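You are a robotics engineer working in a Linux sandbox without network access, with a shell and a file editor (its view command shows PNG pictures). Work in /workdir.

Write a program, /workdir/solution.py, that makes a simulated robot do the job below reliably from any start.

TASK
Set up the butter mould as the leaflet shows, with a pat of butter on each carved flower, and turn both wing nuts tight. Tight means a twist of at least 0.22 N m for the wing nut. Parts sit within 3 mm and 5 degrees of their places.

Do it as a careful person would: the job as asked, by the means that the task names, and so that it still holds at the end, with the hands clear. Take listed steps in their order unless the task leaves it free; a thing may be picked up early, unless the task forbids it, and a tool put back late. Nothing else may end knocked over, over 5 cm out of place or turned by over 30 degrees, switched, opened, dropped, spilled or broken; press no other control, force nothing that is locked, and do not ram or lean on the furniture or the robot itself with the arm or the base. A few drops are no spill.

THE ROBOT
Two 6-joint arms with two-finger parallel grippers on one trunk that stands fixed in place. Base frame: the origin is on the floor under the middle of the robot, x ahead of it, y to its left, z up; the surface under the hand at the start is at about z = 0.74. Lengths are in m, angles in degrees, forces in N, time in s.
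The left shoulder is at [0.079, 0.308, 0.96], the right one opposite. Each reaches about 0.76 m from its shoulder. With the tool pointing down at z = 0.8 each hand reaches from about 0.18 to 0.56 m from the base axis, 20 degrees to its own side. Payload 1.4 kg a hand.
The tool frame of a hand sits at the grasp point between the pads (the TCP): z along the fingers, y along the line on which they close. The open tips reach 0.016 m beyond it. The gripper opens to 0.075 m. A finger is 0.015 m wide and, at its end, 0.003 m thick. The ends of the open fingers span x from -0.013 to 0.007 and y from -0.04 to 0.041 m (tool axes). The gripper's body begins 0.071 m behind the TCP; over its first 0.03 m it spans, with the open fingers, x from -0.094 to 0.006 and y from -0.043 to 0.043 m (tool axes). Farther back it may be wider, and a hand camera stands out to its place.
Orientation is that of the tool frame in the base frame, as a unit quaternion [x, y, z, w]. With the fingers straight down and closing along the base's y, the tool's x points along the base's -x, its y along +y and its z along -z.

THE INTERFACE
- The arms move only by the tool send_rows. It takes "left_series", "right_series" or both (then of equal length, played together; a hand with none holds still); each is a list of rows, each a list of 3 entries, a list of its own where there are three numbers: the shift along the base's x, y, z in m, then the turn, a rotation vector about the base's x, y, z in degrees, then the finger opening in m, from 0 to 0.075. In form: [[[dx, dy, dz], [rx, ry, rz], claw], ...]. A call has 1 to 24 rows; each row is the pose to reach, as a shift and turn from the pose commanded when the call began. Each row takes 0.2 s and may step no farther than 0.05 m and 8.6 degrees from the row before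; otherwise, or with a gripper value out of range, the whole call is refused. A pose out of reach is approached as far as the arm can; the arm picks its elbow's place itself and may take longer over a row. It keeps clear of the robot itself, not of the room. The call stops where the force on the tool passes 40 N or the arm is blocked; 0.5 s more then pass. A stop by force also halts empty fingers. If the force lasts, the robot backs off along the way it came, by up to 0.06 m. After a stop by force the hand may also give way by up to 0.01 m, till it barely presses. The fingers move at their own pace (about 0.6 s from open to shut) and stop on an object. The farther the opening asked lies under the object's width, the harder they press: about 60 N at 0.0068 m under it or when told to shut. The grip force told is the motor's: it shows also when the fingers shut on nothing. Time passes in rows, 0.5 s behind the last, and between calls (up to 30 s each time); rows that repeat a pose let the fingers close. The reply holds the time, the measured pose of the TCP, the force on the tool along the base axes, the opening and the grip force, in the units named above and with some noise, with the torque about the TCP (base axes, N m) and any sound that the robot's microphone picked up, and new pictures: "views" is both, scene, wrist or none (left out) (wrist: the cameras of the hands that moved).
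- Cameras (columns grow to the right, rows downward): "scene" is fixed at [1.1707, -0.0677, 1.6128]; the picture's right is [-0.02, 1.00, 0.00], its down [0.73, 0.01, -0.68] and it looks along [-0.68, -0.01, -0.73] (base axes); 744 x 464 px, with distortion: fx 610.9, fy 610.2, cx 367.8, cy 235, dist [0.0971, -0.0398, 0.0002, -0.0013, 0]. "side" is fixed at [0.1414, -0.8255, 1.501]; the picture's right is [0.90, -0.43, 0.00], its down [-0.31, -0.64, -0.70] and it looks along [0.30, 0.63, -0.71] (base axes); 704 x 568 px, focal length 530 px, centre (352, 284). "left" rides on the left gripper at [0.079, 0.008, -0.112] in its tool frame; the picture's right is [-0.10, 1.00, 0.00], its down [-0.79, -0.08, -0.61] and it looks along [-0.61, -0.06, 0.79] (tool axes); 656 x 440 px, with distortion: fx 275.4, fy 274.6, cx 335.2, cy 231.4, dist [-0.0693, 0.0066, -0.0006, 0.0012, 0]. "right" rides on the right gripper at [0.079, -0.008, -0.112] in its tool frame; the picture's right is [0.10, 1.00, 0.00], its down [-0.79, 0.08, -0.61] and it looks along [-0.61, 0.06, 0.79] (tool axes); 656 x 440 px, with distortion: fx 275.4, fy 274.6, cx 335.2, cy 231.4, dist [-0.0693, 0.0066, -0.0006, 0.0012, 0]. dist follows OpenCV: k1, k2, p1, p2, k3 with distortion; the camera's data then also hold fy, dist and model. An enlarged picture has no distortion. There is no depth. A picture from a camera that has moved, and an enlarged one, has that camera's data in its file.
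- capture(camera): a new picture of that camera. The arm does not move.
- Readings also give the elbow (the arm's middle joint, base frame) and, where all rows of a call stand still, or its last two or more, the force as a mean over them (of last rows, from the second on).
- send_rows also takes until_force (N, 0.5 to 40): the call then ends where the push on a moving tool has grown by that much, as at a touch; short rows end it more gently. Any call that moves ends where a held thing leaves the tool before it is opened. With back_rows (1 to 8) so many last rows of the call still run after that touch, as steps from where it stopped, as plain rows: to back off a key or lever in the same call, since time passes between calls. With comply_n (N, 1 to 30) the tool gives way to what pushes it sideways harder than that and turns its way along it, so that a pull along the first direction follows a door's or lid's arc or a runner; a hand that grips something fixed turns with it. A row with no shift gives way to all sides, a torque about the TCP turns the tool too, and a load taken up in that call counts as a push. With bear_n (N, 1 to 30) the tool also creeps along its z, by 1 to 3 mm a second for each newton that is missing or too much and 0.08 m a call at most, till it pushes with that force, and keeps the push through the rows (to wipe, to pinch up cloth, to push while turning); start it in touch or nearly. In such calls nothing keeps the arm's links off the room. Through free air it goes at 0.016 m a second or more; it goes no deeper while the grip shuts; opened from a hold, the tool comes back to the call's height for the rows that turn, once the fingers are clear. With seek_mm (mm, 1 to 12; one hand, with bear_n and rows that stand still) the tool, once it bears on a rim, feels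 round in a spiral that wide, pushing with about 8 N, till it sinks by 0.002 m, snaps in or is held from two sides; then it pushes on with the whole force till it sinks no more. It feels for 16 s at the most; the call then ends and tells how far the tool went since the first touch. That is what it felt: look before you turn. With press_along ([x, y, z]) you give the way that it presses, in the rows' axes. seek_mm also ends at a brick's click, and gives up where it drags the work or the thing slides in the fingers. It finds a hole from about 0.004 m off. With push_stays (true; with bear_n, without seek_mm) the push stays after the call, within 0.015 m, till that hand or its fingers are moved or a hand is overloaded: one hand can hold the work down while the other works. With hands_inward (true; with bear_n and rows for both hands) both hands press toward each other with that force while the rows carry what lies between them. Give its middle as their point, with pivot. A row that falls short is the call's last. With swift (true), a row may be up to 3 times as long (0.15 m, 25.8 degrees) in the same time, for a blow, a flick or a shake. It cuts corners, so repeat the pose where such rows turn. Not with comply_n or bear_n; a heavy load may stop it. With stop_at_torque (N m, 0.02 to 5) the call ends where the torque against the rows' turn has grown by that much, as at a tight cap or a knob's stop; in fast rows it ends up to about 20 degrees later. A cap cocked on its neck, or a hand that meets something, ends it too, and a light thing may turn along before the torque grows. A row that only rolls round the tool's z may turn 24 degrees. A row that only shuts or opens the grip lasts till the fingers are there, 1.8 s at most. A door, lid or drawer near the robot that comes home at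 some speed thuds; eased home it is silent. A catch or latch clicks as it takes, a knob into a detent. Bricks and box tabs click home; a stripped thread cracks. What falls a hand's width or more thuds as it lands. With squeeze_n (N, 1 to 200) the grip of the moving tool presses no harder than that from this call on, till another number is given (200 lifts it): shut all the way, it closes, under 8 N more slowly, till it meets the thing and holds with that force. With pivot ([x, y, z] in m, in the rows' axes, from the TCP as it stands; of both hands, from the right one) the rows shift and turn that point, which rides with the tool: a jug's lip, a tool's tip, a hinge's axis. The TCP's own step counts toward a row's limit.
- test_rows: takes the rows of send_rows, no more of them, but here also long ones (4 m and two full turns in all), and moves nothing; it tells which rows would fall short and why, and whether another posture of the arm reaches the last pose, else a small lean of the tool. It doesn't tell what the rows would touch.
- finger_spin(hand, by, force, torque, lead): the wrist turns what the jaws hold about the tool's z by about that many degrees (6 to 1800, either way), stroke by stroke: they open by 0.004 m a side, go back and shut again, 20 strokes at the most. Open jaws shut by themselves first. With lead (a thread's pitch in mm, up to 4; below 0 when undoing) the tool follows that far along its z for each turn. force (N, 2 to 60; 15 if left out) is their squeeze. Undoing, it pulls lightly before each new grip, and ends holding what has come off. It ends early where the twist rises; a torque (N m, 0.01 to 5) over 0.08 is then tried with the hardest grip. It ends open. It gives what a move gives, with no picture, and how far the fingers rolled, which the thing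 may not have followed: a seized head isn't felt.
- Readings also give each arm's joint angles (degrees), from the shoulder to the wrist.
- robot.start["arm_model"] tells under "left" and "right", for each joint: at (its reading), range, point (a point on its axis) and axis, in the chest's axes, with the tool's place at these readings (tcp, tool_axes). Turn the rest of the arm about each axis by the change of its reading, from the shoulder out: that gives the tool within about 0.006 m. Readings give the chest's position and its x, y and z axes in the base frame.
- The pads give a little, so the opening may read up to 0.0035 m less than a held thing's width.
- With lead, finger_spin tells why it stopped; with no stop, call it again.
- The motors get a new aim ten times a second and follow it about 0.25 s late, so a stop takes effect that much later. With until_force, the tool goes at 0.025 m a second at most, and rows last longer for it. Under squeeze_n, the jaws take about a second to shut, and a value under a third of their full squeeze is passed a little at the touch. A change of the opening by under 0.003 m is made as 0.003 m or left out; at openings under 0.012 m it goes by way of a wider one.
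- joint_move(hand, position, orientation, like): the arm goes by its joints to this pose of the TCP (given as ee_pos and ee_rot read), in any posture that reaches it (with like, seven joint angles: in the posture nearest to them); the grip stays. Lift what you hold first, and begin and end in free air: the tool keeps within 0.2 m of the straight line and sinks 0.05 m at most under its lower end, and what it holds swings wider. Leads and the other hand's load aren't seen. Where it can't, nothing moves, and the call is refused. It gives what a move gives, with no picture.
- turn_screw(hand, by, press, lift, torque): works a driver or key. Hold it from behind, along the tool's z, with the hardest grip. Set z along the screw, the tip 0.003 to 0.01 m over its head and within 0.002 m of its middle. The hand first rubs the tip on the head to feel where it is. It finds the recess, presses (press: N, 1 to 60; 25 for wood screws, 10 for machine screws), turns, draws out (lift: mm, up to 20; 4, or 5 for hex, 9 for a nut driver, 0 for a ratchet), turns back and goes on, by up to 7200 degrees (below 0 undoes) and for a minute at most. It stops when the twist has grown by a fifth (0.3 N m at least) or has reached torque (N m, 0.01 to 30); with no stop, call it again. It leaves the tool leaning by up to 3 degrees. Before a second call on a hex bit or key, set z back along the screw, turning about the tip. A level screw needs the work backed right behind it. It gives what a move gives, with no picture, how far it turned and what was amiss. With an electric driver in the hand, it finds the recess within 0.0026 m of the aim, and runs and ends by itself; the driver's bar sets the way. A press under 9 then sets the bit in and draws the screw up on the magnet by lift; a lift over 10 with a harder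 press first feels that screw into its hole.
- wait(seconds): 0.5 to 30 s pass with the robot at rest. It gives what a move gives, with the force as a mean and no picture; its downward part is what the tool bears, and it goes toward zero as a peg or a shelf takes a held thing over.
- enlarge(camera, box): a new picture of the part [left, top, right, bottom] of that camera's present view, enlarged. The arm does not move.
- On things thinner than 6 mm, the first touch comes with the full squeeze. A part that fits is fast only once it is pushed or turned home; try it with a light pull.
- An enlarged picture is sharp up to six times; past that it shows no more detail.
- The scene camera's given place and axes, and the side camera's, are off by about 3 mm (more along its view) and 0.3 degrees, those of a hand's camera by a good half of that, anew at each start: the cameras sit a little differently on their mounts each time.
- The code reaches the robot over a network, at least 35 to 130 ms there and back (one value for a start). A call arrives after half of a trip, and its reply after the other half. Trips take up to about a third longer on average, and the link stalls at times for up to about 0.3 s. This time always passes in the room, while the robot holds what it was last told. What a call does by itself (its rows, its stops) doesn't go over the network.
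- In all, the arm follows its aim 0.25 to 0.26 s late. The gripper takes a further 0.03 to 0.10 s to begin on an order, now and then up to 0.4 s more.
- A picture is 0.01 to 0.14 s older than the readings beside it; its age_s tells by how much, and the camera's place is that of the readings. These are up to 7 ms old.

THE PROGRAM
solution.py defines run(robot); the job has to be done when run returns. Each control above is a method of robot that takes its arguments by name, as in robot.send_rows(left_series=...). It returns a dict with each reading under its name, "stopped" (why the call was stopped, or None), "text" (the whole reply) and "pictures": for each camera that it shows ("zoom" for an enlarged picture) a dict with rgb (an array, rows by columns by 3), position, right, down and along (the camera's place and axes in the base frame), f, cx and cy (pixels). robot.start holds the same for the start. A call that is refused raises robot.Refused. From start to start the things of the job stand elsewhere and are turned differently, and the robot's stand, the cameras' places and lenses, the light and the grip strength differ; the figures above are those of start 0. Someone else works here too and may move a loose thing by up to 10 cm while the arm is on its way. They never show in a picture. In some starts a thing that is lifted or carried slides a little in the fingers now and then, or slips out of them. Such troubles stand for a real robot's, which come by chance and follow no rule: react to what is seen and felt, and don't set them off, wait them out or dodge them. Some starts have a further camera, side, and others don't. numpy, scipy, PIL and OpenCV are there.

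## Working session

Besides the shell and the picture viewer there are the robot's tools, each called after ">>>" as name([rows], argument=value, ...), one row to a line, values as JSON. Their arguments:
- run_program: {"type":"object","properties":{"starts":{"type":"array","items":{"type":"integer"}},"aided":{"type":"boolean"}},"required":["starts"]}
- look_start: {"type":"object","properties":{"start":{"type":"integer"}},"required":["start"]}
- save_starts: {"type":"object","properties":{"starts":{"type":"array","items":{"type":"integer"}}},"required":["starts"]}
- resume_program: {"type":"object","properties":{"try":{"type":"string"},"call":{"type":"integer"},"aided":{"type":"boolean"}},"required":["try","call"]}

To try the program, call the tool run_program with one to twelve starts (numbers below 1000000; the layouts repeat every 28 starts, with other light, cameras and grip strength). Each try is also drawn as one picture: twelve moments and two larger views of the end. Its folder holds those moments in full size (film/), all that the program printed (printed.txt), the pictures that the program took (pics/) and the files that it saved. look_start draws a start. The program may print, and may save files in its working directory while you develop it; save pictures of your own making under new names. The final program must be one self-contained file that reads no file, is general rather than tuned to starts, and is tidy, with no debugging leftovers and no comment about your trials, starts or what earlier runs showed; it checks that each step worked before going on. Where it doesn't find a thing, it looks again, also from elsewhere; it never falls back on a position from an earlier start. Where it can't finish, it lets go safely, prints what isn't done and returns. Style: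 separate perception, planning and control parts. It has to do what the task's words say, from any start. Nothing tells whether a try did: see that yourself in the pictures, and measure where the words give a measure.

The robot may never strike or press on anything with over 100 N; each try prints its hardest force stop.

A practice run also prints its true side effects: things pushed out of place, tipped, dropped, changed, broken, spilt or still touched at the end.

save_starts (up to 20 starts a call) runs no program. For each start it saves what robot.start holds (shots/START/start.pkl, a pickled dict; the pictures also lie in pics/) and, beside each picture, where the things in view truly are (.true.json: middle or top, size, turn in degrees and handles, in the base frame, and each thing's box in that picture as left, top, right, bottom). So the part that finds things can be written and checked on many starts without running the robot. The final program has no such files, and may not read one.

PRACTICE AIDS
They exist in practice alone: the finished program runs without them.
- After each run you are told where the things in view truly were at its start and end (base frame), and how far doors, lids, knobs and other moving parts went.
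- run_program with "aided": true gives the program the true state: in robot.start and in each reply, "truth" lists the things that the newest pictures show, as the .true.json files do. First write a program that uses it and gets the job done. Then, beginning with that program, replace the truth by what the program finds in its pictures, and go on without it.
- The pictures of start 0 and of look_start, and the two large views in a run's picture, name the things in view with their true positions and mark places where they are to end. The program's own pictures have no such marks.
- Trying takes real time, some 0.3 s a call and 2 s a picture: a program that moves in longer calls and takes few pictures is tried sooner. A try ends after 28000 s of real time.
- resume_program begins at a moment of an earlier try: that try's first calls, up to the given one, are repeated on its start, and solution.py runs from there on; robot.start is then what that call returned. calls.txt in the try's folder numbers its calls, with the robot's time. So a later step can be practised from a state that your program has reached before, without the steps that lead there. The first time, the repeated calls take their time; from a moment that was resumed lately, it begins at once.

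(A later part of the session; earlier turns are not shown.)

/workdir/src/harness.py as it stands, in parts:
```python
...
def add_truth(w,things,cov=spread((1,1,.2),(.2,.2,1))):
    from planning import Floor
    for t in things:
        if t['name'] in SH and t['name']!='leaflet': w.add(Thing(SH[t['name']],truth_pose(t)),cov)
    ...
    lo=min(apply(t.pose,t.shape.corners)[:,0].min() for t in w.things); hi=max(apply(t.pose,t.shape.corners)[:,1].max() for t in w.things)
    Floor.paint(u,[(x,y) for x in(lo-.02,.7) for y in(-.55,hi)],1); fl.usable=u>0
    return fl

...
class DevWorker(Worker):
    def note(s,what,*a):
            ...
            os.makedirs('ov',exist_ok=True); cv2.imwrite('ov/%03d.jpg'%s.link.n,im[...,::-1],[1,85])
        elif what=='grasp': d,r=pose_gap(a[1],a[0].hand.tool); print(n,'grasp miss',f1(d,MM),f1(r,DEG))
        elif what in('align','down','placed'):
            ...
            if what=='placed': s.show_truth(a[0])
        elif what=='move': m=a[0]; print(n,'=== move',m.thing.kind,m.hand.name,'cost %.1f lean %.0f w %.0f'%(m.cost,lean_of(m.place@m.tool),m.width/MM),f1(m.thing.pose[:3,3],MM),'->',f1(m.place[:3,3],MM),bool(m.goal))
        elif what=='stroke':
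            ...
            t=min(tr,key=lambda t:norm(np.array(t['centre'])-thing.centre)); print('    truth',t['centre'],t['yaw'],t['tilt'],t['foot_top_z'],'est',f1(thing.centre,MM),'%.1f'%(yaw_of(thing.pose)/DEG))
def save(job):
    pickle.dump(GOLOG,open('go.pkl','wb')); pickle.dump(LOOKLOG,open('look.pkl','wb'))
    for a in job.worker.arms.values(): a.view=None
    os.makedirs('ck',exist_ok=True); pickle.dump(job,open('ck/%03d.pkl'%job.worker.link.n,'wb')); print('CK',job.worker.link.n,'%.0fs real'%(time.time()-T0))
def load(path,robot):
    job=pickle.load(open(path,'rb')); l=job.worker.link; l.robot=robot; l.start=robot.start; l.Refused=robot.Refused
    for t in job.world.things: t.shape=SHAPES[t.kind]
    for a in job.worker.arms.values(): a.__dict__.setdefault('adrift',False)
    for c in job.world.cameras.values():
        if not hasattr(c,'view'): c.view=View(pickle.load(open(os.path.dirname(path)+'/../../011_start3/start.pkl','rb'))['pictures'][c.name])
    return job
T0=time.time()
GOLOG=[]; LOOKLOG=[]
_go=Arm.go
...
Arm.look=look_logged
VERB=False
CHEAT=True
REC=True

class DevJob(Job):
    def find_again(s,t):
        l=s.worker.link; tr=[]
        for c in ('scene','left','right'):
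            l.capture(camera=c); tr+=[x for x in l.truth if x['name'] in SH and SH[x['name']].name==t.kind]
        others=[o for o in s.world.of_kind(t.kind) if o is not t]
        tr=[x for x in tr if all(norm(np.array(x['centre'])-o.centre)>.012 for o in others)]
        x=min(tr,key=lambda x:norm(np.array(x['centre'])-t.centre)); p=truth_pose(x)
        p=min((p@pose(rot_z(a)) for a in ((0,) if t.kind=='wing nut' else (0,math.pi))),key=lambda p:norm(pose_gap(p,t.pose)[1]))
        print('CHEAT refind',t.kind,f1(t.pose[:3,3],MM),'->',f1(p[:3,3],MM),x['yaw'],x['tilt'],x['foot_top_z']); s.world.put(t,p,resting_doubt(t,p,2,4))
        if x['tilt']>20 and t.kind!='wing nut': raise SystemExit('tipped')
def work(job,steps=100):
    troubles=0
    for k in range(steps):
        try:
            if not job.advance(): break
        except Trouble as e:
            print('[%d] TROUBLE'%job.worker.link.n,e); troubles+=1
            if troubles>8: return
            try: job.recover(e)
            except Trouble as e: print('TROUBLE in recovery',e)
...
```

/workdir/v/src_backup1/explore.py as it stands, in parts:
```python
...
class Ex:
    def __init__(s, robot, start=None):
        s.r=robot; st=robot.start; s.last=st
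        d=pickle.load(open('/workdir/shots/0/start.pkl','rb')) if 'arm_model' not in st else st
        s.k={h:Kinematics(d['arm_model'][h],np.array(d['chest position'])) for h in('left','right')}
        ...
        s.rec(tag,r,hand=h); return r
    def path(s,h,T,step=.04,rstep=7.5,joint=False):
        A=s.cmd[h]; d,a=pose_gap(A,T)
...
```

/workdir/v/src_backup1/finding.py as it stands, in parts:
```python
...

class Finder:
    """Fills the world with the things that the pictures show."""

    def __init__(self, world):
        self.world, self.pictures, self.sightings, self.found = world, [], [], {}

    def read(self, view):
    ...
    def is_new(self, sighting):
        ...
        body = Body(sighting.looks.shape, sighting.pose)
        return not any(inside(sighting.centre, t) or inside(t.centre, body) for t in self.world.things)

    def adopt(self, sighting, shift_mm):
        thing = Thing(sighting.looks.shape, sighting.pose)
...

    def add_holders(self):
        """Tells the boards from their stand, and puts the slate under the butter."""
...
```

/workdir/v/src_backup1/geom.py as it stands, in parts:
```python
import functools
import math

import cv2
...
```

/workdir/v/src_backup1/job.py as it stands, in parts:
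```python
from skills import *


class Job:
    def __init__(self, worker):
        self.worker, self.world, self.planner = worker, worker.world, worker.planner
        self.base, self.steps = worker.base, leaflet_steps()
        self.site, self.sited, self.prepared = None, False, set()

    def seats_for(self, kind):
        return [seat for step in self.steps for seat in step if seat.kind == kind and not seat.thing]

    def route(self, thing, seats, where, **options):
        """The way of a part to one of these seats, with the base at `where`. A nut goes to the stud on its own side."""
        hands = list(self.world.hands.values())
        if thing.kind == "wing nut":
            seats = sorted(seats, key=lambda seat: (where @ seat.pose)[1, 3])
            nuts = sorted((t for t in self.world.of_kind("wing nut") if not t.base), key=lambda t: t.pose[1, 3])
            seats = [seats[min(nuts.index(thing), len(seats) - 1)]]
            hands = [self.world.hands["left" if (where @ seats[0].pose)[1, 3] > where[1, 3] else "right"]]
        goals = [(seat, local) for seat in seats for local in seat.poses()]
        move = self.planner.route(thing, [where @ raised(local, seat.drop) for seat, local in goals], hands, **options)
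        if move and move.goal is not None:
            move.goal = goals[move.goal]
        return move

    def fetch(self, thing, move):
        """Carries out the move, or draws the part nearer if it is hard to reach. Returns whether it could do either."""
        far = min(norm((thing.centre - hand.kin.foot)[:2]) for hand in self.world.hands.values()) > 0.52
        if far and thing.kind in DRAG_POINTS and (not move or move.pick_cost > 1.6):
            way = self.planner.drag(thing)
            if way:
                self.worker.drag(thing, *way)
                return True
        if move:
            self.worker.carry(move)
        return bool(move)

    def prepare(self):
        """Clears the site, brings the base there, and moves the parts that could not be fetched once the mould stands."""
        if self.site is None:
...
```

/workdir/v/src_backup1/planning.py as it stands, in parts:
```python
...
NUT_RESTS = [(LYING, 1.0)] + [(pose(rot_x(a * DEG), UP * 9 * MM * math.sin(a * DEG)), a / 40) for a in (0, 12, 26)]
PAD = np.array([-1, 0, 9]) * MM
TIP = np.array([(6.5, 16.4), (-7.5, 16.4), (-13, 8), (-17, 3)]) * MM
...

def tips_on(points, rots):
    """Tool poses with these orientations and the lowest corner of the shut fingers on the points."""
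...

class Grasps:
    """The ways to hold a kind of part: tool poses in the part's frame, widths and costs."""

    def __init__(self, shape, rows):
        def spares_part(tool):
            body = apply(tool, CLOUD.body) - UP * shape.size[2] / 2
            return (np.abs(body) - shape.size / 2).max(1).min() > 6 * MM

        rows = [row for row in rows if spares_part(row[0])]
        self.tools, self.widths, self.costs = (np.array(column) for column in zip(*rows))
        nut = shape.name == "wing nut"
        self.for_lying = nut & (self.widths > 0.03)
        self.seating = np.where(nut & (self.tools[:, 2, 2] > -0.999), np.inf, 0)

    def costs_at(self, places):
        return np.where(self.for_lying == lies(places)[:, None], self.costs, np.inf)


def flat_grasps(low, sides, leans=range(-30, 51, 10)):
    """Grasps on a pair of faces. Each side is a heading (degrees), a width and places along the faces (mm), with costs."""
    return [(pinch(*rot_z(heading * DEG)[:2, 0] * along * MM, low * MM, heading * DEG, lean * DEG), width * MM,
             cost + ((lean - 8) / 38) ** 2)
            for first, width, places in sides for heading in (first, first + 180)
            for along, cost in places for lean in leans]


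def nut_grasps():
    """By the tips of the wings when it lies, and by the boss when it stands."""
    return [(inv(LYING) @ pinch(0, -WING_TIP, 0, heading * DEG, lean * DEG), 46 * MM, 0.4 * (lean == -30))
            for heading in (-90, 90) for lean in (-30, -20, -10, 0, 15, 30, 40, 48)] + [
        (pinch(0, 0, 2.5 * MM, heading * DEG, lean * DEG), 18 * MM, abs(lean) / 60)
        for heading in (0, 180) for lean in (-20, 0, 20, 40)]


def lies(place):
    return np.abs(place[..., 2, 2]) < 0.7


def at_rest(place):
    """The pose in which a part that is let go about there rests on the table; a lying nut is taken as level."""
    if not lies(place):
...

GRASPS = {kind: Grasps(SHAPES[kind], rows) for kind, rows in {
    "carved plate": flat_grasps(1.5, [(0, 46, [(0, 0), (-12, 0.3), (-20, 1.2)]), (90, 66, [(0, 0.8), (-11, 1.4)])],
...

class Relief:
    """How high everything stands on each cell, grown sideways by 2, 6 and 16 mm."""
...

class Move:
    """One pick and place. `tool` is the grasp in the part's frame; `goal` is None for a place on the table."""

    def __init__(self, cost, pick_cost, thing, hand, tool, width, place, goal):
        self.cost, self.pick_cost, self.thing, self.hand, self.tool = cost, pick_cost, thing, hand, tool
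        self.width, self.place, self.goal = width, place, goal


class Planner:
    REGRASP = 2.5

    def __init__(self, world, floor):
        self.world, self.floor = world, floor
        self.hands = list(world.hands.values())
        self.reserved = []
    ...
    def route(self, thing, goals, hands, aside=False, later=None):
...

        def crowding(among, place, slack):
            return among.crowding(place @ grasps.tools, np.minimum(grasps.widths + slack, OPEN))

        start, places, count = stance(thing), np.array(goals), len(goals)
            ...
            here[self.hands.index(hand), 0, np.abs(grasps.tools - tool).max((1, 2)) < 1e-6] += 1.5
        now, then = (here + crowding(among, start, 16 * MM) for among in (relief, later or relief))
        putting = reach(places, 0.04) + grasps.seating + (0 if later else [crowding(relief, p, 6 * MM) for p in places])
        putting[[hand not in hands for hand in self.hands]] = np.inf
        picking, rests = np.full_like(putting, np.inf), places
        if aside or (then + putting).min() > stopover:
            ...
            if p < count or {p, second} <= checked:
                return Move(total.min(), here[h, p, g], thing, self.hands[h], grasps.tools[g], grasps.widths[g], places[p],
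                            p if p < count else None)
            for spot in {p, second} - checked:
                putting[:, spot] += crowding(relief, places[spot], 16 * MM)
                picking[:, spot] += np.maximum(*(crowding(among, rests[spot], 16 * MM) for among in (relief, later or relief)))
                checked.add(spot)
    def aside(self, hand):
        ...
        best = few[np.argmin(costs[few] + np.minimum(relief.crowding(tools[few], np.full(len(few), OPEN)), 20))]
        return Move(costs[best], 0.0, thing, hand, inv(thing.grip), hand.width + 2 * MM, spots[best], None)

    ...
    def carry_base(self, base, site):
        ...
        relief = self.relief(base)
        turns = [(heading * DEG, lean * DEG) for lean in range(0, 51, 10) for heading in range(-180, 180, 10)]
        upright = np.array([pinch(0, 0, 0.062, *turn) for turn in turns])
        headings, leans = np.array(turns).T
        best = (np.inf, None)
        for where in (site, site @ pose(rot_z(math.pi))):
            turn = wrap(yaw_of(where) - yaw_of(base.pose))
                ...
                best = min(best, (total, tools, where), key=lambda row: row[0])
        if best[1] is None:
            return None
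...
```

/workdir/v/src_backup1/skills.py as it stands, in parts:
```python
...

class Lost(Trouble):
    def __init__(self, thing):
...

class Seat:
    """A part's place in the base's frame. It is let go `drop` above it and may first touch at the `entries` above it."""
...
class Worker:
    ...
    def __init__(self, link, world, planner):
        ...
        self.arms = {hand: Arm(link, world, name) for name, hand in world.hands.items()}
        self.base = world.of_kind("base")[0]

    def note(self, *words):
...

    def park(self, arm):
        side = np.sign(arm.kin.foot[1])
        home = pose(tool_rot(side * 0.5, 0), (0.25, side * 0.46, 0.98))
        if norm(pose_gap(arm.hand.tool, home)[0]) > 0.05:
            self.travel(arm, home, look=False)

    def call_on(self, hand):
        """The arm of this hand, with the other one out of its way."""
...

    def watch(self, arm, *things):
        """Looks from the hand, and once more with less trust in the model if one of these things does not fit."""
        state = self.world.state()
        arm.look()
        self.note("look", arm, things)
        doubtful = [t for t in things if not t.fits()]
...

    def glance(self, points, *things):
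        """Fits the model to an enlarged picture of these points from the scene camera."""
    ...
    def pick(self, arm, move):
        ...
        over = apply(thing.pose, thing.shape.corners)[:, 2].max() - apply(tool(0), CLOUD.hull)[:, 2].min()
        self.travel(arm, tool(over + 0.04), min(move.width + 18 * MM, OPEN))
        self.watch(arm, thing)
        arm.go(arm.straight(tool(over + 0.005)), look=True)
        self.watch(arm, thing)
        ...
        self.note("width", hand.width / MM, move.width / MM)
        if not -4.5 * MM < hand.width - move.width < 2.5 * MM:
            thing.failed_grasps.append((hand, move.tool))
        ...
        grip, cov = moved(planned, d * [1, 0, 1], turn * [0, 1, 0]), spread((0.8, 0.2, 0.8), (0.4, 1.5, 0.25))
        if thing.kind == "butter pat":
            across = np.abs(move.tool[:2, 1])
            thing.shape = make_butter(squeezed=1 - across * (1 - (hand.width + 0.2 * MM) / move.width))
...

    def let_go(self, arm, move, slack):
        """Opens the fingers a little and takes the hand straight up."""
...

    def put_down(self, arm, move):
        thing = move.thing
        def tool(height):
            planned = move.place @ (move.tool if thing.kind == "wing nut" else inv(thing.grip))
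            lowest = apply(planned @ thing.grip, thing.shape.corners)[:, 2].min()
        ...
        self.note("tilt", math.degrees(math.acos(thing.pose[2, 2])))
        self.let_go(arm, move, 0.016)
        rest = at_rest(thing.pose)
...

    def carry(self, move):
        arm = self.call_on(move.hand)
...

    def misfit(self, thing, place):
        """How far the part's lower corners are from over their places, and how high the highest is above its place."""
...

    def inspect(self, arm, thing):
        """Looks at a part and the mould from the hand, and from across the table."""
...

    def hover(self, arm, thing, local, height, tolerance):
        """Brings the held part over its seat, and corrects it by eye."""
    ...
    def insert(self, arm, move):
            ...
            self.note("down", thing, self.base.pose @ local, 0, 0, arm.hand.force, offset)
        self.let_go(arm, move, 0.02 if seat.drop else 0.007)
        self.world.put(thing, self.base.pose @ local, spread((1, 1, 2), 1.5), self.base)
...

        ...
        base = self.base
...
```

```bash
cd /workdir; python - <<'EOF'
def edit(path,*pairs):
    s=open(path).read()
    for a,b in pairs:
        if isinstance(a,tuple):
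            i=s.index(a[0]); j=s.index(a[1],i) if a[1] else len(s); s=s[:i]+b+s[j:]
        else:
            assert s.count(a)==1,(path,a,s.count(a)); s=s.replace(a,b)
    open(path,'w').write(s)
open('ed.py','w').write('''def edit(path,*pairs):
    path='/workdir/src/'+path+'.py'; s=open(path).read()
    for a,b in pairs:
        if isinstance(a,tuple):
            i=s.index(a[0]); j=s.index(a[1],i) if a[1] else len(s); s=s[:i]+b+s[j:]
        else:
            assert s.count(a)==1,(path,a,s.count(a)); s=s.replace(a,b)
    open(path,'w').write(s)
''')
EOF
python - <<'EOF'
import sys; sys.path.insert(0,'/workdir')
from ed import edit
edit('world',
('''        self.seen, self.failed_grasps, self.strikes = (0.0, 0.0), [], 0
''','''        self.seen, self.failed_grasps, self.strikes, self.lost = (0.0, 0.0), [], 0, False
'''),
('''    def of_kind(self, kind):''','''    @property
    def known(self):
        return [t for t in self.things if not t.lost]

    def of_kind(self, kind):'''),
('''        thing.holder = thing.grip = None
        thing.pose, thing.shape = where, SHAPES[thing.kind]
''','''        thing.holder = thing.grip = None
        thing.pose, thing.shape, thing.strikes, thing.lost = where, SHAPES[thing.kind], 0, False
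'''),
('''        scene = self.things
''','''        scene = self.known
'''),
("1.5 * about @ cov @ about.T, self.things, covers)","1.5 * about @ cov @ about.T, self.known, covers)"),
("cov, self.things, covers, tries=1000)","cov, self.known, covers, tries=1000)"),
('''        self.slacken(thing.holder, 1)
''','''        self.slacken(thing.holder, 1)
        for base in self.of_kind("base"):
            self.loosen(base, spread((0.25, 0.25, 0), (0, 0, 0.1)))
'''))
edit('finding',
('''

class Finder:''','''UPSET = [Looks(SHAPES["butter pat"], [(2, "yellow"), (26, "yellow")], 12),
         Looks(SHAPES["wing nut"], [(4, "brass glint"), (11, "brass glint")], 12, cell=2.5),
         *(Looks(SHAPES["wing nut"], [(6, "brass glint"), (12, "brass glint")], 18, LYING @ pose(rot_z(roll * DEG)), 2 * math.pi, 2.5)
           for roll in (-20, 20))]


class Finder:'''),
("for t in self.world.things)\n\n    def adopt","for t in self.world.known)\n\n    def adopt"),
('''    def add_holders(self):''','''    def spot(self, view, thing, reach):
        """The best sighting of a lost thing within this reach of where it was, or None."""
        area = np.clip(thing.centre[:2] + np.outer([-1, 1], [1, 1]) * (reach + norm(thing.shape.size[:2]) / 2), *WORK_AREA)
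        picture = self.read(view)
        sightings = [s for looks in [looks for looks, _ in WANTED] + UPSET if looks.shape.name == thing.kind
                     for s in looks.find(picture, self.world.known, area) if s.share > 0.5 and self.is_new(s)]
        return max(sightings, key=lambda s: s.quality, default=None)

    def add_holders(self):'''))
edit('planning',
(('def tips_on(','class Grasps:'),''),
(('class Grasps:','def lies(place)'),'''class Grasps:
    """The ways to hold a kind of part: tool poses in its frame, widths and costs. Rough ones only serve to fetch it."""

    def __init__(self, shape, exact, rough=()):
        def spares_part(tool):
            body = apply(tool, CLOUD.body) - UP * shape.size[2] / 2
            return (np.abs(body) - shape.size / 2).max(1).min() > 6 * MM

        rows = [(*row, group is rough) for group in (exact, rough) for row in group if spares_part(row[0])]
        self.tools, self.widths, self.costs, self.rough = (np.array(column) for column in zip(*rows))
        self.openings = np.minimum(self.widths + np.where(self.rough, 30, 17) * MM, OPEN)
        nut = shape.name == "wing nut"
        self.for_lying = nut & ((self.widths > 0.03) | self.rough)
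        self.seating = np.where(self.rough | nut & (self.tools[:, 2, 2] > -0.999), np.inf, 0)

    def costs_at(self, places):
        return np.where(self.for_lying == lies(places)[:, None], self.costs, np.inf)


def flat_grasps(low, sides, leans=range(-30, 51, 10), askew=(0,)):
    """Grasps on a pair of faces. Each side is a heading (degrees), a width and places along the faces (mm), with costs."""
    return [(pinch(*rot_z(heading * DEG)[:2, 0] * along * MM, low * MM, (heading + off) * DEG, lean * DEG), width * MM,
             cost + ((lean - 8) / 38) ** 2)
            for first, width, places in sides for heading in (first, first + 180)
            for along, cost in places for lean in leans for off in askew]


def knob_grasps(low, leans):
    return flat_grasps(low, [(heading, 20.4, [(0, 0.2 * (heading % 90 > 0))]) for heading in range(0, 180, 15)], leans)


def nut_grasps():
    """By the tips of the wings when it lies, by the boss when it stands, and roughly along its axis when it lies."""
    by_tips = [(inv(LYING) @ pinch(0, -WING_TIP, 0, heading * DEG, lean * DEG), 46 * MM, 0.4 * (lean == -30))
               for heading in (-90, 90) for lean in (-30, -20, -10, 0, 15, 30, 40, 48)]
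    by_boss = [(pinch(0, 0, 2.5 * MM, heading * DEG, lean * DEG), 18 * MM, abs(lean) / 60)
               for heading in (0, 180) for lean in (-20, 0, 20, 40)]
    by_ends = [(inv(LYING) @ pinch(0, -11 * MM, 0, heading * DEG, lean * DEG), 20 * MM, 1.0)
               for heading in (0, 180) for lean in (0, 20, 35, 47)]
    return by_tips + by_boss, by_ends


'''),
(('GRASPS = {','class Relief:'),'''GRASPS = {kind: Grasps(SHAPES[kind], *groups) for kind, groups in {
    "carved plate": [flat_grasps(1.5, [(0, 46, [(0, 0), (-12, 0.3), (-20, 1.2)]), (90, 66, [(0, 0.8), (-11, 1.4)])],
                                 (*range(-30, 41, 10), 47)),
                     flat_grasps(2, [(0, 46, [(-24, 1.2)]), (90, 66, [(-15, 1.6)])], (30, 40, 47, 51))
                     + flat_grasps(2, [(0, 46, [(-19, 1.6)])], (20, 30, 40, 47, 51), (-20, 20))],
    "butter pat": [flat_grasps(17, [(0, 44, [(0, 0)]), (90, 64, [(0, 1.2)])])],
    "pressing block": [knob_grasps(13, range(-30, 51, 10)) + knob_grasps(17, [57])],
    "long side": [flat_grasps(35, [(0, 10, [(-19, 0.1), (21, 0), (-36, 0.6), (38, 0.4)])])],
    "cross board": [flat_grasps(33, [(0, 10, [(-2, 0), (-7, 0.3)])])],
    "press bar": [flat_grasps(2, [(0, 28, [(0, 0), (25, 0.3), (-25, 0.5)])])],
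    "wing nut": nut_grasps()}.items()}


'''),
(('class Move:','class Planner:'),'''class Move:
    """One pick and place. `tool` is the grasp in the part's frame; `goal` is None for a place on the table."""

    def __init__(self, cost, thing, hand, grasp, place, goal):
        self.cost, self.thing, self.hand, self.place, self.goal, self.tries = cost, thing, hand, place, goal, 0
        self.tool, self.width, self.opening, self.rough = grasp


'''),
('''    def __init__(self, world, floor):
        self.world, self.floor = world, floor
''','''    def __init__(self, world):
        self.world, self.floor = world, Floor()
'''),
('''        def crowding(among, place, slack):
            return among.crowding(place @ grasps.tools, np.minimum(grasps.widths + slack, OPEN))
''','''        def crowding(among, place, openings=grasps.openings):
            return among.crowding(place @ grasps.tools, openings)
'''),
("crowding(among, start, 16 * MM) for","crowding(among, start) for"),
('''        putting = reach(places, 0.04) + grasps.seating + (0 if later else [crowding(relief, p, 6 * MM) for p in places])
''','''        putting = reach(places, 0.04) + grasps.seating
        putting += 0 if later else [crowding(relief, p, grasps.widths + 6 * MM) for p in places]
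'''),
(('                return Move(total.min(), here[h, p, g]','            for spot in {p, second}'),'''                grasp = grasps.tools[g], grasps.widths[g], grasps.openings[g], grasps.rough[g]
                return Move(total.min(), thing, self.hands[h], grasp, places[p], p if p < count else None)
'''),
("crowding(relief, places[spot], 16 * MM)","crowding(relief, places[spot])"),
("crowding(among, rests[spot], 16 * MM)","crowding(among, rests[spot])"),
(('        return Move(costs[best], 0.0','    def path('),'''        grasp = inv(thing.grip), hand.width + 2 * MM, min(hand.width + 19 * MM, OPEN), False
        return Move(costs[best], thing, hand, grasp, spots[best], None)

    def vantages(self, point):
        """Hands and tool poses that look down on the point, from a few sides."""
        relief = self.relief()
        for distance, swerve in ((0.17, 0), (0.22, 35), (0.22, -35), (0.13, 0)):
            options = []
            for hand in self.hands:
                heading = math.atan2(*(point - hand.kin.foot)[1::-1]) + swerve * DEG
                for lean in np.array([-10, 0, 15, 30, 45]) * DEG:
                    rot = tool_rot(heading, lean)
                    tool = pose(rot, [*point[:2], TABLE] - rot[:, 2] * distance + rot[:, 0] * 0.025)
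                    cost = reach_cost(hand, tool) + relief.crowding(raised(tool, -0.03)[None], np.array([OPEN]))[0]
                    options.append((cost + abs(lean) + norm((point - hand.kin.foot)[:2]), hand, tool))
            cost, hand, tool = min(options, key=lambda row: row[0])
            if cost < np.inf:
                yield hand, tool

    def lookouts(self, rows):
        """Hands and tool poses for these views of the table, as far as there is room for them."""
        relief = self.relief()
        for hand in self.hands:
            for tool in (mirrored(hand, *row) for row in rows):
                if relief.crowding(raised(tool, -0.03)[None], np.array([OPEN]))[0] < np.inf:
                    yield hand, tool

'''),
('''class Move:''','''def mirrored(hand, x, y, z, heading, lean):
    """A tool pose that is given for the left hand, on this hand's side."""
    side = np.sign(hand.kin.foot[1])
    return pose(tool_rot(side * heading * DEG, lean * DEG), (x, side * y, z))


class Move:'''),
('''PAD = np.array''','''HOME = (0.25, 0.46, 0.98, 29, 0)
HIGH_LOOKOUTS = [(0.25, 0.21, 0.98, -18, 0), (0.42, 0.14, 1.03, -15, 18), (0.42, 0.44, 1.03, 10, 18), HOME]
LOW_LOOKOUTS = [(0.22, 0.3, 0.93, 0, -12), (0.27, 0.05, 0.93, -45, -8), (0.48, 0.02, 0.95, -30, 22), (0.52, 0.28, 0.95, 0, 22),
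                (0.42, 0.52, 0.95, 35, 15)]
PAD = np.array'''),
(('        best = (np.inf, None)\n        for where in (site,','        if best[1] is None:'),'''        options = []
        for where in (site, site @ pose(rot_z(math.pi))):
            turn = wrap(yaw_of(where) - yaw_of(base.pose))
            twist = wrap(headings - headings[:, None] - turn) ** 2 + np.where(leans == leans[:, None], 0, np.inf)
            for ways in ((-1, 1), (1, -1)):
                holds = []
                for hand, way in zip(self.hands, ways):
                    ends = [upright + shift(*apply(m, [way * STUD, 0, 0])) - np.eye(4) for m in (base.pose, where)]
                    costs = [reach_cost(hand, e) + relief.crowding(e, np.full(len(e), 0.045))
                             + wrap(headings - math.atan2(*(e[0, :3, 3] - hand.kin.foot)[1::-1])) ** 2 for e in ends]
                    both = costs[0][:, None] + costs[1] + twist + (leans - 0.4) ** 2
                    holds.append([(both[i].min(), (ends[0][i], ends[1][both[i].argmin()])) for i in both.min(1).argsort()[:16]])
                options += [(turn ** 2 + a + b, dict(zip(self.hands, tools)), where)
                            for (a, b), tools in (zip(*pair) for pair in itertools.product(*holds))]
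        best = (np.inf, None)
        for cost, tools, where in sorted(options, key=lambda row: row[0]):
            if cost < best[0]:
                gap = min(self.apart({hand: between(*ends, part) for hand, ends in tools.items()}) for part in (0, 0.5, 1))
                best = min(best, (cost + squeeze_cost(gap, 0.05, 0.1), tools, where), key=lambda row: row[0])
'''),
('''        turns = [(heading * DEG, lean * DEG) for lean in range(0, 51, 10) for heading in range(-180, 180, 10)]''',
 '''        turns = [(heading * DEG, lean * DEG) for lean in range(0, 51, 16) for heading in range(-180, 180, 15)]'''))
edit('geom',("import functools\n","import functools\nimport itertools\n"))
edit('skills',
(('class Lost(','class Seat:'),'''class Stuck(Exception):
    """The job cannot be finished."""


'''),
('''        self.base = world.of_kind("base")[0]
''','''        self.finder, self.base = Finder(world), None
'''),
(('    def park(','    def call_on('),'''    def park(self, arm):
        home = mirrored(arm.hand, *HOME)
        if norm(pose_gap(arm.hand.tool, home)[0]) > 0.05:
            self.travel(arm, home, look=False)

'''),
(('    def watch(','    def glance('),'''    def survey(self):
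        """Finds the parts and maps the table: from across it, from high above, and if need be from nearer by."""
        for hand, arm in self.arms.items():
            arm.go([mirrored(hand, *HOME)], OPEN)
        self.finder.take_in(View(self.link.capture(camera="scene")["pictures"]["scene"]), self.world.cameras["scene"])
        for rows in (HIGH_LOOKOUTS, LOW_LOOKOUTS):
            for hand, tool in self.planner.lookouts(rows):
                arm = self.call_on(hand)
                self.travel(arm, tool)
                self.finder.take_in(View(arm.picture), hand)
            self.finder.settle()
            missing = [looks.shape.name for looks in self.finder.missing() if looks.shape.name != "leaflet"]
            if not missing:
                self.finder.add_holders()
            self.planner.floor = self.finder.floor()
            if not missing:
                self.base = self.world.of_kind("base")[0]
                return
        raise Stuck("not found: " + ", ".join(missing))

    def find_again(self, thing):
        """Looks for a lost thing round where it was, and then all over the table."""
        searches = [(self.planner.vantages(thing.centre), 0.15), (self.planner.lookouts(LOW_LOOKOUTS + HIGH_LOOKOUTS), 1.5)]
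        earlier = []
        for hand, tool, reach in ((*view, reach) for views, reach in searches for view in views):
            arm = self.call_on(hand)
            self.travel(arm, tool, None if hand.load else OPEN)
            arm.look()
            sighting = self.finder.spot(arm.view, thing, reach)
            self.note("spot", arm, thing, sighting)
            if sighting and sighting.quality > 0.5:
                if sighting.quality > 0.72 or any(norm(s.centre - sighting.centre) < 8 * MM for s in earlier):
                    self.world.relocate(thing, sighting.pose, resting_doubt(thing, sighting.pose, 3, 4), hand)
                    return
                earlier.append(sighting)
        raise Stuck("a %s cannot be found" % thing.kind)

    def watch(self, arm, *things):
        """Looks from the hand, and once more with less trust in the model if one of these things does not fit."""
        state = self.world.state()
        arm.look()
        self.note("look", arm, things)
        doubtful = [t for t in things if not t.fits()]
        if doubtful:
            self.world.restore(state)
            arm.rest()
            self.world.slacken(arm.hand, 9)
            for t in doubtful:
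                if t.holder:
                    self.world.loosen(t, spread((5, 0.5, 5), (2, 12, 2)))
                else:
                    self.world.loosen(t, spread(3, 4) if t.base else resting_doubt(t, t.pose, 8, 8))
            state = self.world.state()
            arm.look()
            self.note("look", arm, things)
            for t in things:
                if not t.fits(0.4 if t.holder or t.base or t is self.base else 0.62):
                    self.world.restore(state)
                    t.lost = not t.holder and not t.base
                    raise Trouble("the %s is not where it should be" % t.kind)
        for t in self.planner.loose():
            if t.seen[1] > 40 and not t.holder and not t.base:
                t.strikes = (t.strikes + 1) * (t.seen[0] < 0.4)

'''),
("        self.travel(arm, tool(over + 0.04), min(move.width + 18 * MM, OPEN))","        self.travel(arm, tool(over + 0.04), move.opening)"),
("        if not -4.5 * MM < hand.width - move.width < 2.5 * MM:","        if abs(hand.width - move.width + 1 * MM) > (12 if move.rough else 3.5) * MM:"),
('''        if thing.kind == "butter pat":
            across''','''        if move.rough:
            grip, cov = between(planned, inv(hand.tool) @ thing.pose, 0.5), spread(3, (3, 3, 12), planned[:3, :3] @ thing.pose[:3, :3].T)
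        elif thing.kind == "butter pat":
            across'''),
(('    def let_go(','    def put_down('),'''    def let_go(self, arm, move, opening):
        self.world.put(move.thing, move.thing.pose, spread(1.5, 2), arm.hand)
        arm.grip(opening, 2)

'''),
('''(move.tool if thing.kind == "wing nut" else''','''(move.tool if move.rough or thing.kind == "wing nut" else'''),
('''        self.watch(arm, thing)
        arm.go(arm.straight(tool(-1.5 * MM), 0.005), free=False)''','''        arm.look()
        arm.go(arm.straight(tool(-1.5 * MM), 0.005), free=False)'''),
("self.let_go(arm, move, 0.016)","self.let_go(arm, move, move.opening)"),
(('    def carry(','    def misfit('),'''    def deliver(self, move):
        """Takes the part in the hand to its seat or to its place on the table."""
        arm = self.call_on(move.hand)
        move.tries += 1
        if not move.goal:
            self.put_down(arm, move)
        elif move.thing.kind == "wing nut":
            self.start_nut(arm, move)
        else:
            self.insert(arm, move)

    def withdraw(self, arm):
        """Lifts a hand that is down among the things; an empty one opens a little first."""
        if arm.hand.tool[2, 3] < TABLE + 0.17:
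            if not arm.hand.load:
                arm.go([arm.hand.tool], min(arm.hand.width + 0.012, OPEN), free=False)
            arm.go(arm.straight(raised(arm.hand.tool, 0.04), 0.008))

'''),
(('    def inspect(','    def hover('),''),
("self.let_go(arm, move, 0.02 if seat.drop else 0.007)","self.let_go(arm, move, move.width + (0.02 if seat.drop else 0.007))"),
('''        thing.base, seat.thing, seat.done = self.base, thing, True
''','''        sideways, high = self.misfit(thing, self.base.pose @ local)
        if sideways > 3.5 * MM or high > (8 if seat.drop else 3.2) * MM:
            raise Trouble("the %s does not sit right" % thing.kind)
        thing.base, seat.thing, seat.done = self.base, thing, True
'''),
('''            tools, site, lift = self.planner.carry_base(base, site)
            for hand, (start''','''            tools, site, lift = plan()
            for hand, (start'''),
('''            tools, site, lift = self.planner.carry_base(base, site)
            if all''','''            tools, site, lift = plan()
            if all'''),
('''        base = self.base
        for attempt in range(2):''','''        """Takes the base by both studs to its site."""
        def plan():
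            way = self.planner.carry_base(base, site)
            if not way:
                raise Trouble("the base cannot be taken by both studs")
            return way

        base = self.base
        for attempt in range(2):'''))
edit('world',
('''    def correct(self, step):
        for item, at''','''    def relocate(self, thing, where, cov, beside):
        """The thing was found at this pose, or half a turn from it; what is built on it has gone along."""
        if thing.kind != "wing nut":
            where = min(where, where @ pose(rot_z(math.pi)), key=lambda m: norm(pose_gap(thing.pose, m)[1]))
        riders = [(t, where @ inv(thing.pose) @ t.pose) for t in self.things if t.base is thing]
        self.put(thing, where, cov, beside)
        for t, there in riders:
            self.put(t, there, spread(0.5, 0.5), thing)

    def correct(self, step):
        for item, at'''))
open('/workdir/src/job.py','w').write('''from skills import *

# ---------------------------------------------------------------- the job

MOST_STEPS, MOST_TROUBLES = 110, 30


class Job:
    """Follows the leaflet, planning each piece of work afresh from what the model holds."""

    def __init__(self, worker):
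        self.worker, self.world, self.planner = worker, worker.world, worker.planner
        self.steps, self.move = leaflet_steps(), None
        self.site, self.base_moves, self.prepared = None, 0, set()

    @property
    def base(self):
        return self.worker.base

    def seats_for(self, kind):
        return [seat for step in self.steps for seat in step if seat.kind == kind and not seat.thing]

    def route(self, thing, seats, where, **options):
        """The way of a part to one of these seats, with the base at `where`. A nut goes to the stud on its own side."""
        hands = list(self.world.hands.values())
        if thing.kind == "wing nut":
            seats = sorted(seats, key=lambda seat: (where @ seat.pose)[1, 3])
            nuts = sorted((t for t in self.world.of_kind("wing nut") if not t.base), key=lambda t: t.pose[1, 3])
            seats = [seats[min(nuts.index(thing), len(seats) - 1)]]
            hands = [self.world.hands["left" if (where @ seats[0].pose)[1, 3] > where[1, 3] else "right"]]
        goals = [(seat, local) for seat in seats for local in seat.poses()]
        move = self.planner.route(thing, [where @ raised(local, seat.drop) for seat, local in goals], hands, **options)
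        if move and move.goal is not None:
            move.goal = goals[move.goal]
        return move

    def carry(self, move):
        self.move = move
        self.worker.note("move", move)
        self.worker.pick(self.worker.call_on(move.hand), move)
        self.worker.deliver(move)

    def prepare(self):
        """Clears the site, brings the base there, and moves the parts that could not be fetched once the mould stands.
        Returns whether there was something to do."""
        if self.site is None:
            self.site = self.planner.site(self.base)
        sited = norm(pose_gap(self.base.pose, self.site)[0]) < 0.02 and abs(
            wrap(yaw_of(self.base.pose) - yaw_of(self.site), math.pi)) < 10 * DEG or self.base_moves >= 3
        where = self.base.pose if sited else self.site
        self.planner.reserved = [footprint(self.base.shape, where, 0.03)]
        order = [step[0].kind for step in self.steps]
        in_way = [] if sited else self.planner.lying_on(self.base, where)
        for thing in in_way + [t for t in self.planner.loose() if t not in self.prepared and t.kind != "carved plate"]:
            left = [t for t in self.world.things if t is not thing and t is not self.base
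                    and (t.kind not in order or order.index(t.kind) >= order.index(thing.kind))]
            later = Relief(self.planner.floor, left + [Body(MOULD, where)])
            move = self.route(thing, self.seats_for(thing.kind), where, aside=thing in in_way, later=later)
            if move and move.goal:
                self.prepared.add(thing)
            elif move:
                self.carry(move)
                return True
        if not sited:
            self.base_moves, self.prepared = self.base_moves + 1, set()
            self.worker.move_base(self.site)
        return not sited

    def build(self, step):
        """Brings a part of this step nearer to its seat, or screws it down."""
        started = [seat for seat in step if seat.thing and not seat.done]
        if started:
            return self.worker.screw_down(started[0])
        seat = next(seat for seat in step if not seat.done)
        seats = self.seats_for(seat.kind) if seat.kind == "wing nut" else [seat]
        self.planner.reserved = [footprint(self.base.shape, self.base.pose, 0.03)]
        moves = [self.route(t, seats, self.base.pose) for t in self.world.of_kind(seat.kind) if not t.base]
        if not any(moves):
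            raise Stuck("there is no way to fetch a " + seat.kind)
        self.carry(min(filter(None, moves), key=lambda move: move.cost))

    def advance(self):
        """Does the next piece of work. Returns False when there is none left."""
        step = next((step for step in self.steps if not all(seat.done for seat in step)), None)
        lost = [t for t in self.world.things if t.lost or t.strikes > 2]
        if step is None:
            return False
        if self.base is None:
            self.worker.survey()
        elif lost:
            lost[0].lost = True
            self.worker.find_again(lost[0])
        elif self.move and self.move.thing.holder:
            if self.move.tries > 1:
                self.move = self.planner.aside(self.move.hand)
            self.worker.deliver(self.move)
        elif any(seat.thing for seat in self.steps[0]) or not self.prepare():
            self.build(step)
        return True

    def recover(self):
        """Takes note of what has left the fingers, and gets the hands clear."""
        for hand, arm in self.worker.arms.items():
            if hand.has_lost_load():
                thing = hand.load
                self.world.put(thing, at_rest(thing.pose), spread(30, 30))
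                thing.lost = True
        for arm in self.worker.arms.values():
            self.worker.withdraw(arm)

    def work(self):
        troubles, shaken = 0, False
        for _ in range(MOST_STEPS):
            try:
                if shaken:
                    self.recover()
                shaken = False
                if not self.advance():
                    return
            except (Trouble, self.worker.link.Refused) as trouble:
                print("Trouble:", trouble)
                troubles, shaken = troubles + 1, True
                if troubles > MOST_TROUBLES:
                    break
        raise Stuck("too many tries have failed")

    def finish(self):
        """Puts down what a hand still holds, takes the hands away, and tells what is left."""
        for _ in range(3):
            try:
                self.recover()
                for hand in self.world.hands.values():
                    if hand.load:
                        self.worker.deliver(self.planner.aside(hand))
                for arm in self.worker.arms.values():
                    self.worker.park(arm)
                break
            except (Trouble, self.worker.link.Refused) as trouble:
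                print("Trouble:", trouble)
        left = [seat.kind for step in self.steps for seat in step if not seat.done]
        print("Not done: " + ", ".join(left) if left else "The mould is set up and both wing nuts are tight.")


def run(robot):
    world = World(robot.start)
    job = Job(Worker(robot, world, Planner(world)))
    try:
        job.work()
    except Stuck as reason:
        print("Giving up:", reason)
    finally:
        job.finish()
''')
edit('harness',
(('class DevJob(Job):',None),'''class DevJob(Job):
    def advance(s):
        try: return super().advance()
        except Trouble as e: print('[%d] TROUBLE'%s.worker.link.n,e); raise
        finally: save(s)
def drive(job):
    """Runs the job with the log in log.txt, and prints a short summary."""
    import contextlib, traceback
    with open('log.txt','w',buffering=1) as f, contextlib.redirect_stdout(f):
        try: job.work()
        except Stuck as e: print('STUCK',e)
        except Exception: print('CRASH',traceback.format_exc())
        job.finish()
    L=open('log.txt').read().split('\\n')
    print('calls',job.worker.link.n,'troubles',sum('TROUBLE' in l for l in L),[l for l in L if l.startswith(('STUCK','CRASH'))],L[-2][:150])
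def dev_run(robot):
    link=Link(robot); w=World(robot.start); pickle.dump(robot.start,open('start.pkl','wb'))
    drive(DevJob(DevWorker(link,w,Planner(w))))
'''),
(('def save(job):','T0=time.time()'),'''def save(job):
    for a in job.worker.arms.values(): a.view=None
    if job.worker.base: job.worker.finder.pictures=[]; job.worker.finder.sightings=[]; job.worker.finder.found={}
    os.makedirs('ck',exist_ok=True); pickle.dump(job,open('ck/%03d.pkl'%job.worker.link.n,'wb')); print('CK',job.worker.link.n,'%.0fs real'%(time.time()-T0))
def load(path,robot=None):
    job=pickle.load(open(path,'rb')); l=job.worker.link
    if robot: l.robot=robot; l.start=robot.start; l.Refused=robot.Refused
    for t in job.world.things: t.shape=SHAPES[t.kind]
    return job
'''),
(('GOLOG=[]','VERB=False'),''),
("CHEAT=True\n",""),
("        elif what=='grasp':","""        elif what=='spot':
            arm,t,x=a; print(n,'spot',t.kind,'was',f1(t.pose[:3,3],MM),x and ('q %.2f share %.2f'%(x.quality,x.share),f1(x.pose[:3,3],MM),round(yaw_of(x.pose)/DEG),round(math.acos(x.pose[2,2])/DEG)),[(u['centre'],u['yaw'],u['tilt']) for u in s.link.truth if u['name'] in SH and SH[u['name']].name==t.kind])
            os.makedirs('ov',exist_ok=True); cv2.imwrite('ov/%03d.jpg'%s.link.n,draw(arm.view,[Body(t.shape,x.pose)] if x else [])[...,::-1],[1,85])
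        elif what=='grasp':"""),
("bool(m.goal))","bool(m.goal),'rough'*int(m.rough))"),
("    from planning import Floor\n",""),
("fl.usable=u>0\n","fl.usable=u>0; Floor.paint(fl.heights, apply(shift(0.025, 0, 0), BEAM.corners), 0.91)\n"))
EOF
cat > t_plan.py <<'EOF'
import sys; sys.path.insert(0,'/workdir/src')
from harness import *
from lay import truth
class Fake:
    def __init__(s,w,P): s.world,s.planner,s.base=w,P,w.of_kind('base')[0]
    def note(s,*a): pass
    def call_on(s,h): pass
    def pick(s,a,m): pass
    def deliver(s,m):
        t=m.thing
        if not m.goal: print('~%s%s%s%s(%d,%.1f)'%(t.kind[:2],m.hand.name[0],'_' if lies(m.place) else '','!'*int(m.rough),lean_of(stance(t)@m.tool),reach_cost(m.hand,stance(t)@m.tool)),end=' '); t.pose=at_rest(m.place); return
        seat,local=m.goal; t.pose=s.base.pose@local; t.base=s.base; seat.thing=t; seat.done=True
        print('%s%s%d:%.1f'%(t.kind[:2],m.hand.name[0].upper(),lean_of(m.place@m.tool),m.cost),end=' ') if m.cost>.6 else print('.',end='')
    def move_base(s,site):
        t0=time.time(); cb=s.planner.carry_base(s.base,site); print('BASE',f1(site[:2,3],MM),round(yaw_of(site)/DEG),cb and (round(float(cb[2]),3),'gap %.0f'%(1000*min(s.planner.apart({h:between(*e,p) for h,e in cb[0].items()}) for p in(0,.25,.5,.75,1))),'%.0fs'%(time.time()-t0)),end=' '); s.base.pose=cb[1] if cb else site
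for a in sys.argv[1:]:
    if a[0]=='w': w,fl=pickle.load(open(f'v/{a}.pkl','rb')); [setattr(t,'lost',False) for t in w.things]
    else: s=int(a); st=pickle.load(open(f'shots/{s}/start.pkl','rb')); w=World(st); fl=add_truth(w,truth(s))
    t0=time.time(); P=Planner(w); P.floor=fl
    job=Job(Fake(w,P)); print(a,end=' ')
    try:
        for k in range(40):
            if not job.advance(): break
        else: print('LOOP',end=' ')
    except Stuck as e: print('FAIL',e,end=' ')
    print('%.0fs'%(time.time()-t0),flush=True)
EOF
(python t_plan.py 0 1 2 3 4 5 6 7 8 9 > /tmp/a.txt 2>&1 &) ; python t_plan.py 10 11 12 13 14 15 16 17 18 19 > /tmp/b.txt 2>&1; sleep 15; cat /tmp/a.txt /tmp/b.txt
```

```text
0 ~prl(20,0.0) ~prr(9,0.0) ~wir_!(35,0.2) ~wir(-19,0.0) ~wir_!(47,1.5) ~wir(-9,1.2) BASE [320.0 -30.0] -90 (0.073, 'gap 102', '0s') caR20:1.0 caL47:5.3 ............7s
1 ~wil_(15,0.2) ~wir(40,0.0) ~wil(40,0.0) BASE [380.0 90.0] -80 (0.023, 'gap 125', '0s') caR29:1.1 caL47:2.8 ............4s
2 ~prr(9,0.0) ~wil(-19,0.0) ~wil(40,0.0) BASE [305.0 15.0] 90 (0.0, 'gap 90', '2s') .~cal(47,0.4) .............6s
3 ~wil(-9,0.2) ~wir(-9,0.0) BASE [365.0 -15.0] -80 (0.0, 'gap 90', '0s') ...........prL40:0.9 .wiL0:1.7 3s
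4 ~prl(20,0.0) ~wir_(48,1.8) ~wir(-19,0.0) ~wil_(0,0.7) ~wil(29,0.0) BASE [440.0 15.0] -90 (0.051, 'gap 74', '1s') .caR29:0.9 ....crL20:0.7 .......6s
5 ~wir(29,0.0) ~wil_(-9,0.0) ~wil(-9,0.0) BASE [350.0 45.0] 90 (0.0, 'gap 99', '0s') ..............2s
6 ~prr(9,0.0) ~wir(-9,0.0) ~wil_(15,0.0) ~wil(48,0.0) BASE [350.0 75.0] -90 (0.0, 'gap 101', '0s') caR20:1.0 ~cal(40,0.0) .............3s
7 ~prl(9,0.0) ~prr(9,0.0) ~wil(-9,0.0) ~wir(-19,0.0) BASE [350.0 -60.0] -90 (0.0, 'gap 102', '0s') caR20:0.7 ~cal(39,0.0) .............2s
8 ~prr(9,0.0) ~wil_(15,0.0) ~wil(-9,0.0) ~wir_(29,0.0) ~wir(-9,0.0) BASE [365.0 15.0] 90 (0.047, 'gap 97', '0s') .caL-9:1.4 ............3s
9 ~wil(-19,0.0) BASE [395.0 0.0] -90 (0.0, 'gap 91', '0s') ~wir(40,0.0) ..........prL40:0.7 ..wiL0:0.8 4s
10 ~wil(-19,0.0) ~wir(-9,0.0) BASE [365.0 30.0] -100 (0.0, 'gap 96', '0s') .caR47:3.5 ............3s
11 ~wil(-9,0.0) ~wir(48,0.0) BASE [410.0 15.0] -80 (0.0, 'gap 87', '0s') caR20:0.7 ~cal!(51,1.6) caL20:0.7 ........prR40:0.7 ...5s
12 ~wir(-9,0.0) ~wir(-9,0.0) BASE [425.0 15.0] 70 (0.0, 'gap 105', '0s') caL20:0.7 ~car(40,0.0) caR20:0.7 ......buR20:0.7 .prL40:0.7 prL40:1.2 ..3s
13 ~prr(20,0.0) ~wir(-9,0.2) ~wil_(15,0.0) ~wil(-29,0.0) BASE [440.0 15.0] -90 (0.0, 'gap 107', '0s') caR40:1.5 FAIL there is no way to fetch a carved plate 4s
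14 ~wil(40,0.1) ~wir_(29,0.1) ~wir(-19,0.0) BASE [350.0 -45.0] -90 (0.0, 'gap 102', '0s') ..........prR40:0.9 ..wiL0:1.2 4s
15 ~prr(9,0.0) ~wil(40,0.0) ~wir(40,0.1) BASE [380.0 15.0] 100 (0.0, 'gap 73', '3s') .~cal!(51,0.2) .............7s
16 ~wir(-9,0.0) ~wir(40,0.0) BASE [380.0 -60.0] -90 (0.0, 'gap 91', '0s') ......crL29:0.7 ...prR57:3.0 ...3s
17 ~wir_(15,0.0) ~wil(40,0.0) ~wir(40,0.1) BASE [410.0 15.0] 90 (0.023, 'gap 91', '0s') caL29:2.3 caR47:5.5 ...........wiL0:2.9 4s
18 ~prr(29,0.0) ~wil(40,0.0) BASE [425.0 45.0] -80 (0.0, 'gap 103', '0s') caR20:1.0 FAIL there is no way to fetch a carved plate 3s
19 ~wil_(-19,0.0) ~wil(-19,0.1) ~wil_(-19,0.0) ~wir(48,0.0) BASE [380.0 30.0] 110 (0.0, 'gap 91', '1s') caR29:0.7 caL40:2.1 ............4s
```

```bash
cd /workdir; python - <<'EOF'
from ed import edit
edit('job',
('''[t for t in self.planner.loose() if t not in self.prepared and t.kind != "carved plate"]:''','''[t for t in self.planner.loose() if t not in self.prepared]:'''),
('''left + [Body(MOULD, where)])''','''left + [Body(self.base.shape if thing.kind == order[0] else MOULD, where)])'''))
EOF
(python t_plan.py 0 13 17 18 w0 w1 w4 w6 w7 > /tmp/a.txt 2>&1 &) ; python t_plan.py w9 w10 w11 w13 w15 w16 w17 w18 > /tmp/b.txt 2>&1; sleep 10; cat /tmp/a.txt /tmp/b.txt; python mont.py v/m.png 2 744 shots/13/pics/000_scene.png shots/18/pics/000_scene.png shots/17/pics/000_scene.png shots/0/pics/000_scene.png
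```

```text
0 ~prl(20,0.0) ~prr(9,0.0) ~wir_!(35,0.2) ~wir(-19,0.0) ~wir_!(47,1.5) ~wir(-9,1.2) BASE [320.0 -30.0] -90 (0.073, 'gap 102', '0s') caR20:1.0 caL47:5.3 ............7s
13 ~prr(20,0.0) ~wir(-9,0.2) ~wil_(15,0.0) ~wil(-29,0.0) BASE [440.0 15.0] -90 (0.0, 'gap 107', '0s') caR40:1.5 FAIL there is no way to fetch a carved plate 4s
17 ~wir_(15,0.0) ~wil(40,0.0) ~wir(40,0.1) BASE [410.0 15.0] 90 (0.023, 'gap 91', '0s') caL29:2.3 caR47:5.5 ...........wiL0:2.9 6s
18 ~prr(29,0.0) ~wil(40,0.0) BASE [425.0 45.0] -80 (0.0, 'gap 103', '0s') caR20:1.0 FAIL there is no way to fetch a carved plate 5s
w0 ~prl(20,0.0) ~prr(9,0.0) ~cal!(46,0.7) ~wir_!(47,1.6) ~wir(48,0.0) BASE [365.0 -90.0] 90 (0.0, 'gap 98', '0s') ~wir_!(35,0.3) ~wil(48,0.0) .caR20:1.1 ...crR29:0.7 .......wiL0:1.8 8s
w1 ~wir(-29,2.1) ~wir(40,0.0) ~wil(40,1.0) BASE [380.0 90.0] 100 (0.024, 'gap 125', '0s') caR20:0.9 caL47:2.8 ............5s
w4 ~prl(0,0.0) ~wir_(48,1.9) ~wir(-9,0.0) ~wil_(0,0.6) ~wil(-19,0.0) BASE [440.0 30.0] -80 (0.051, 'gap 69', '3s') caL20:0.7 ~car(40,0.0) .............9s
w6 ~prr(9,0.0) ~wil(29,0.0) ~wir(-9,0.0) BASE [350.0 75.0] 90 (0.0, 'gap 100', '0s') .caL29:1.1 ...........wiL0:1.6 3s
w9 ~wil(-19,0.0) BASE [395.0 0.0] 90 (0.0, 'gap 91', '0s') ~wir(40,0.0) ..........prL40:0.7 ..wiL0:0.8 5s
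w10 ~wil(-19,0.0) ~wir(-9,0.0) BASE [365.0 45.0] 90 (0.0, 'gap 98', '0s') caL20:0.7 caR47:2.9 ...........wiL0:2.8 6s
w11 ~wil_!(20,0.0) ~wir(40,0.0) ~wil(48,0.0) ~cal!(50,1.2) BASE [425.0 15.0] 90 (0.0, 'gap 92', '0s') .caL29:0.6 ........prR29:0.8 ...5s
w13 ~prr(19,0.0) ~wir(-9,0.3) ~wil_(15,0.0) ~wil(-29,0.0) BASE [455.0 15.0] 90 (0.0, 'gap 107', '0s') caR40:1.5 FAIL there is no way to fetch a carved plate 5s
w15 ~prr(10,0.0) ~wir(40,0.0) ~wil(40,0.0) ~cal!(51,0.1) BASE [380.0 0.0] -80 (0.0, 'gap 72', '2s') caR20:0.7 .............5s
w16 ~wir(40,0.0) ~wir(-9,0.0) BASE [380.0 -60.0] 90 (0.0, 'gap 91', '0s') .....crL29:0.7 ....prR57:2.9 ...5s
w17 ~wir_(29,0.0) ~wil(40,0.0) ~wir(-9,0.0) BASE [410.0 15.0] 90 (0.023, 'gap 91', '0s') caL20:2.7 caR47:5.1 ............5s
w18 ~wil(40,0.0) ~prr(30,0.0) ~wir_(48,0.1) ~wir(-9,0.0) BASE [365.0 90.0] 90 (0.0, 'gap 96', '0s') ~cal!(50,2.0) .caR20:2.0 ........prR40:1.0 ...7s
```

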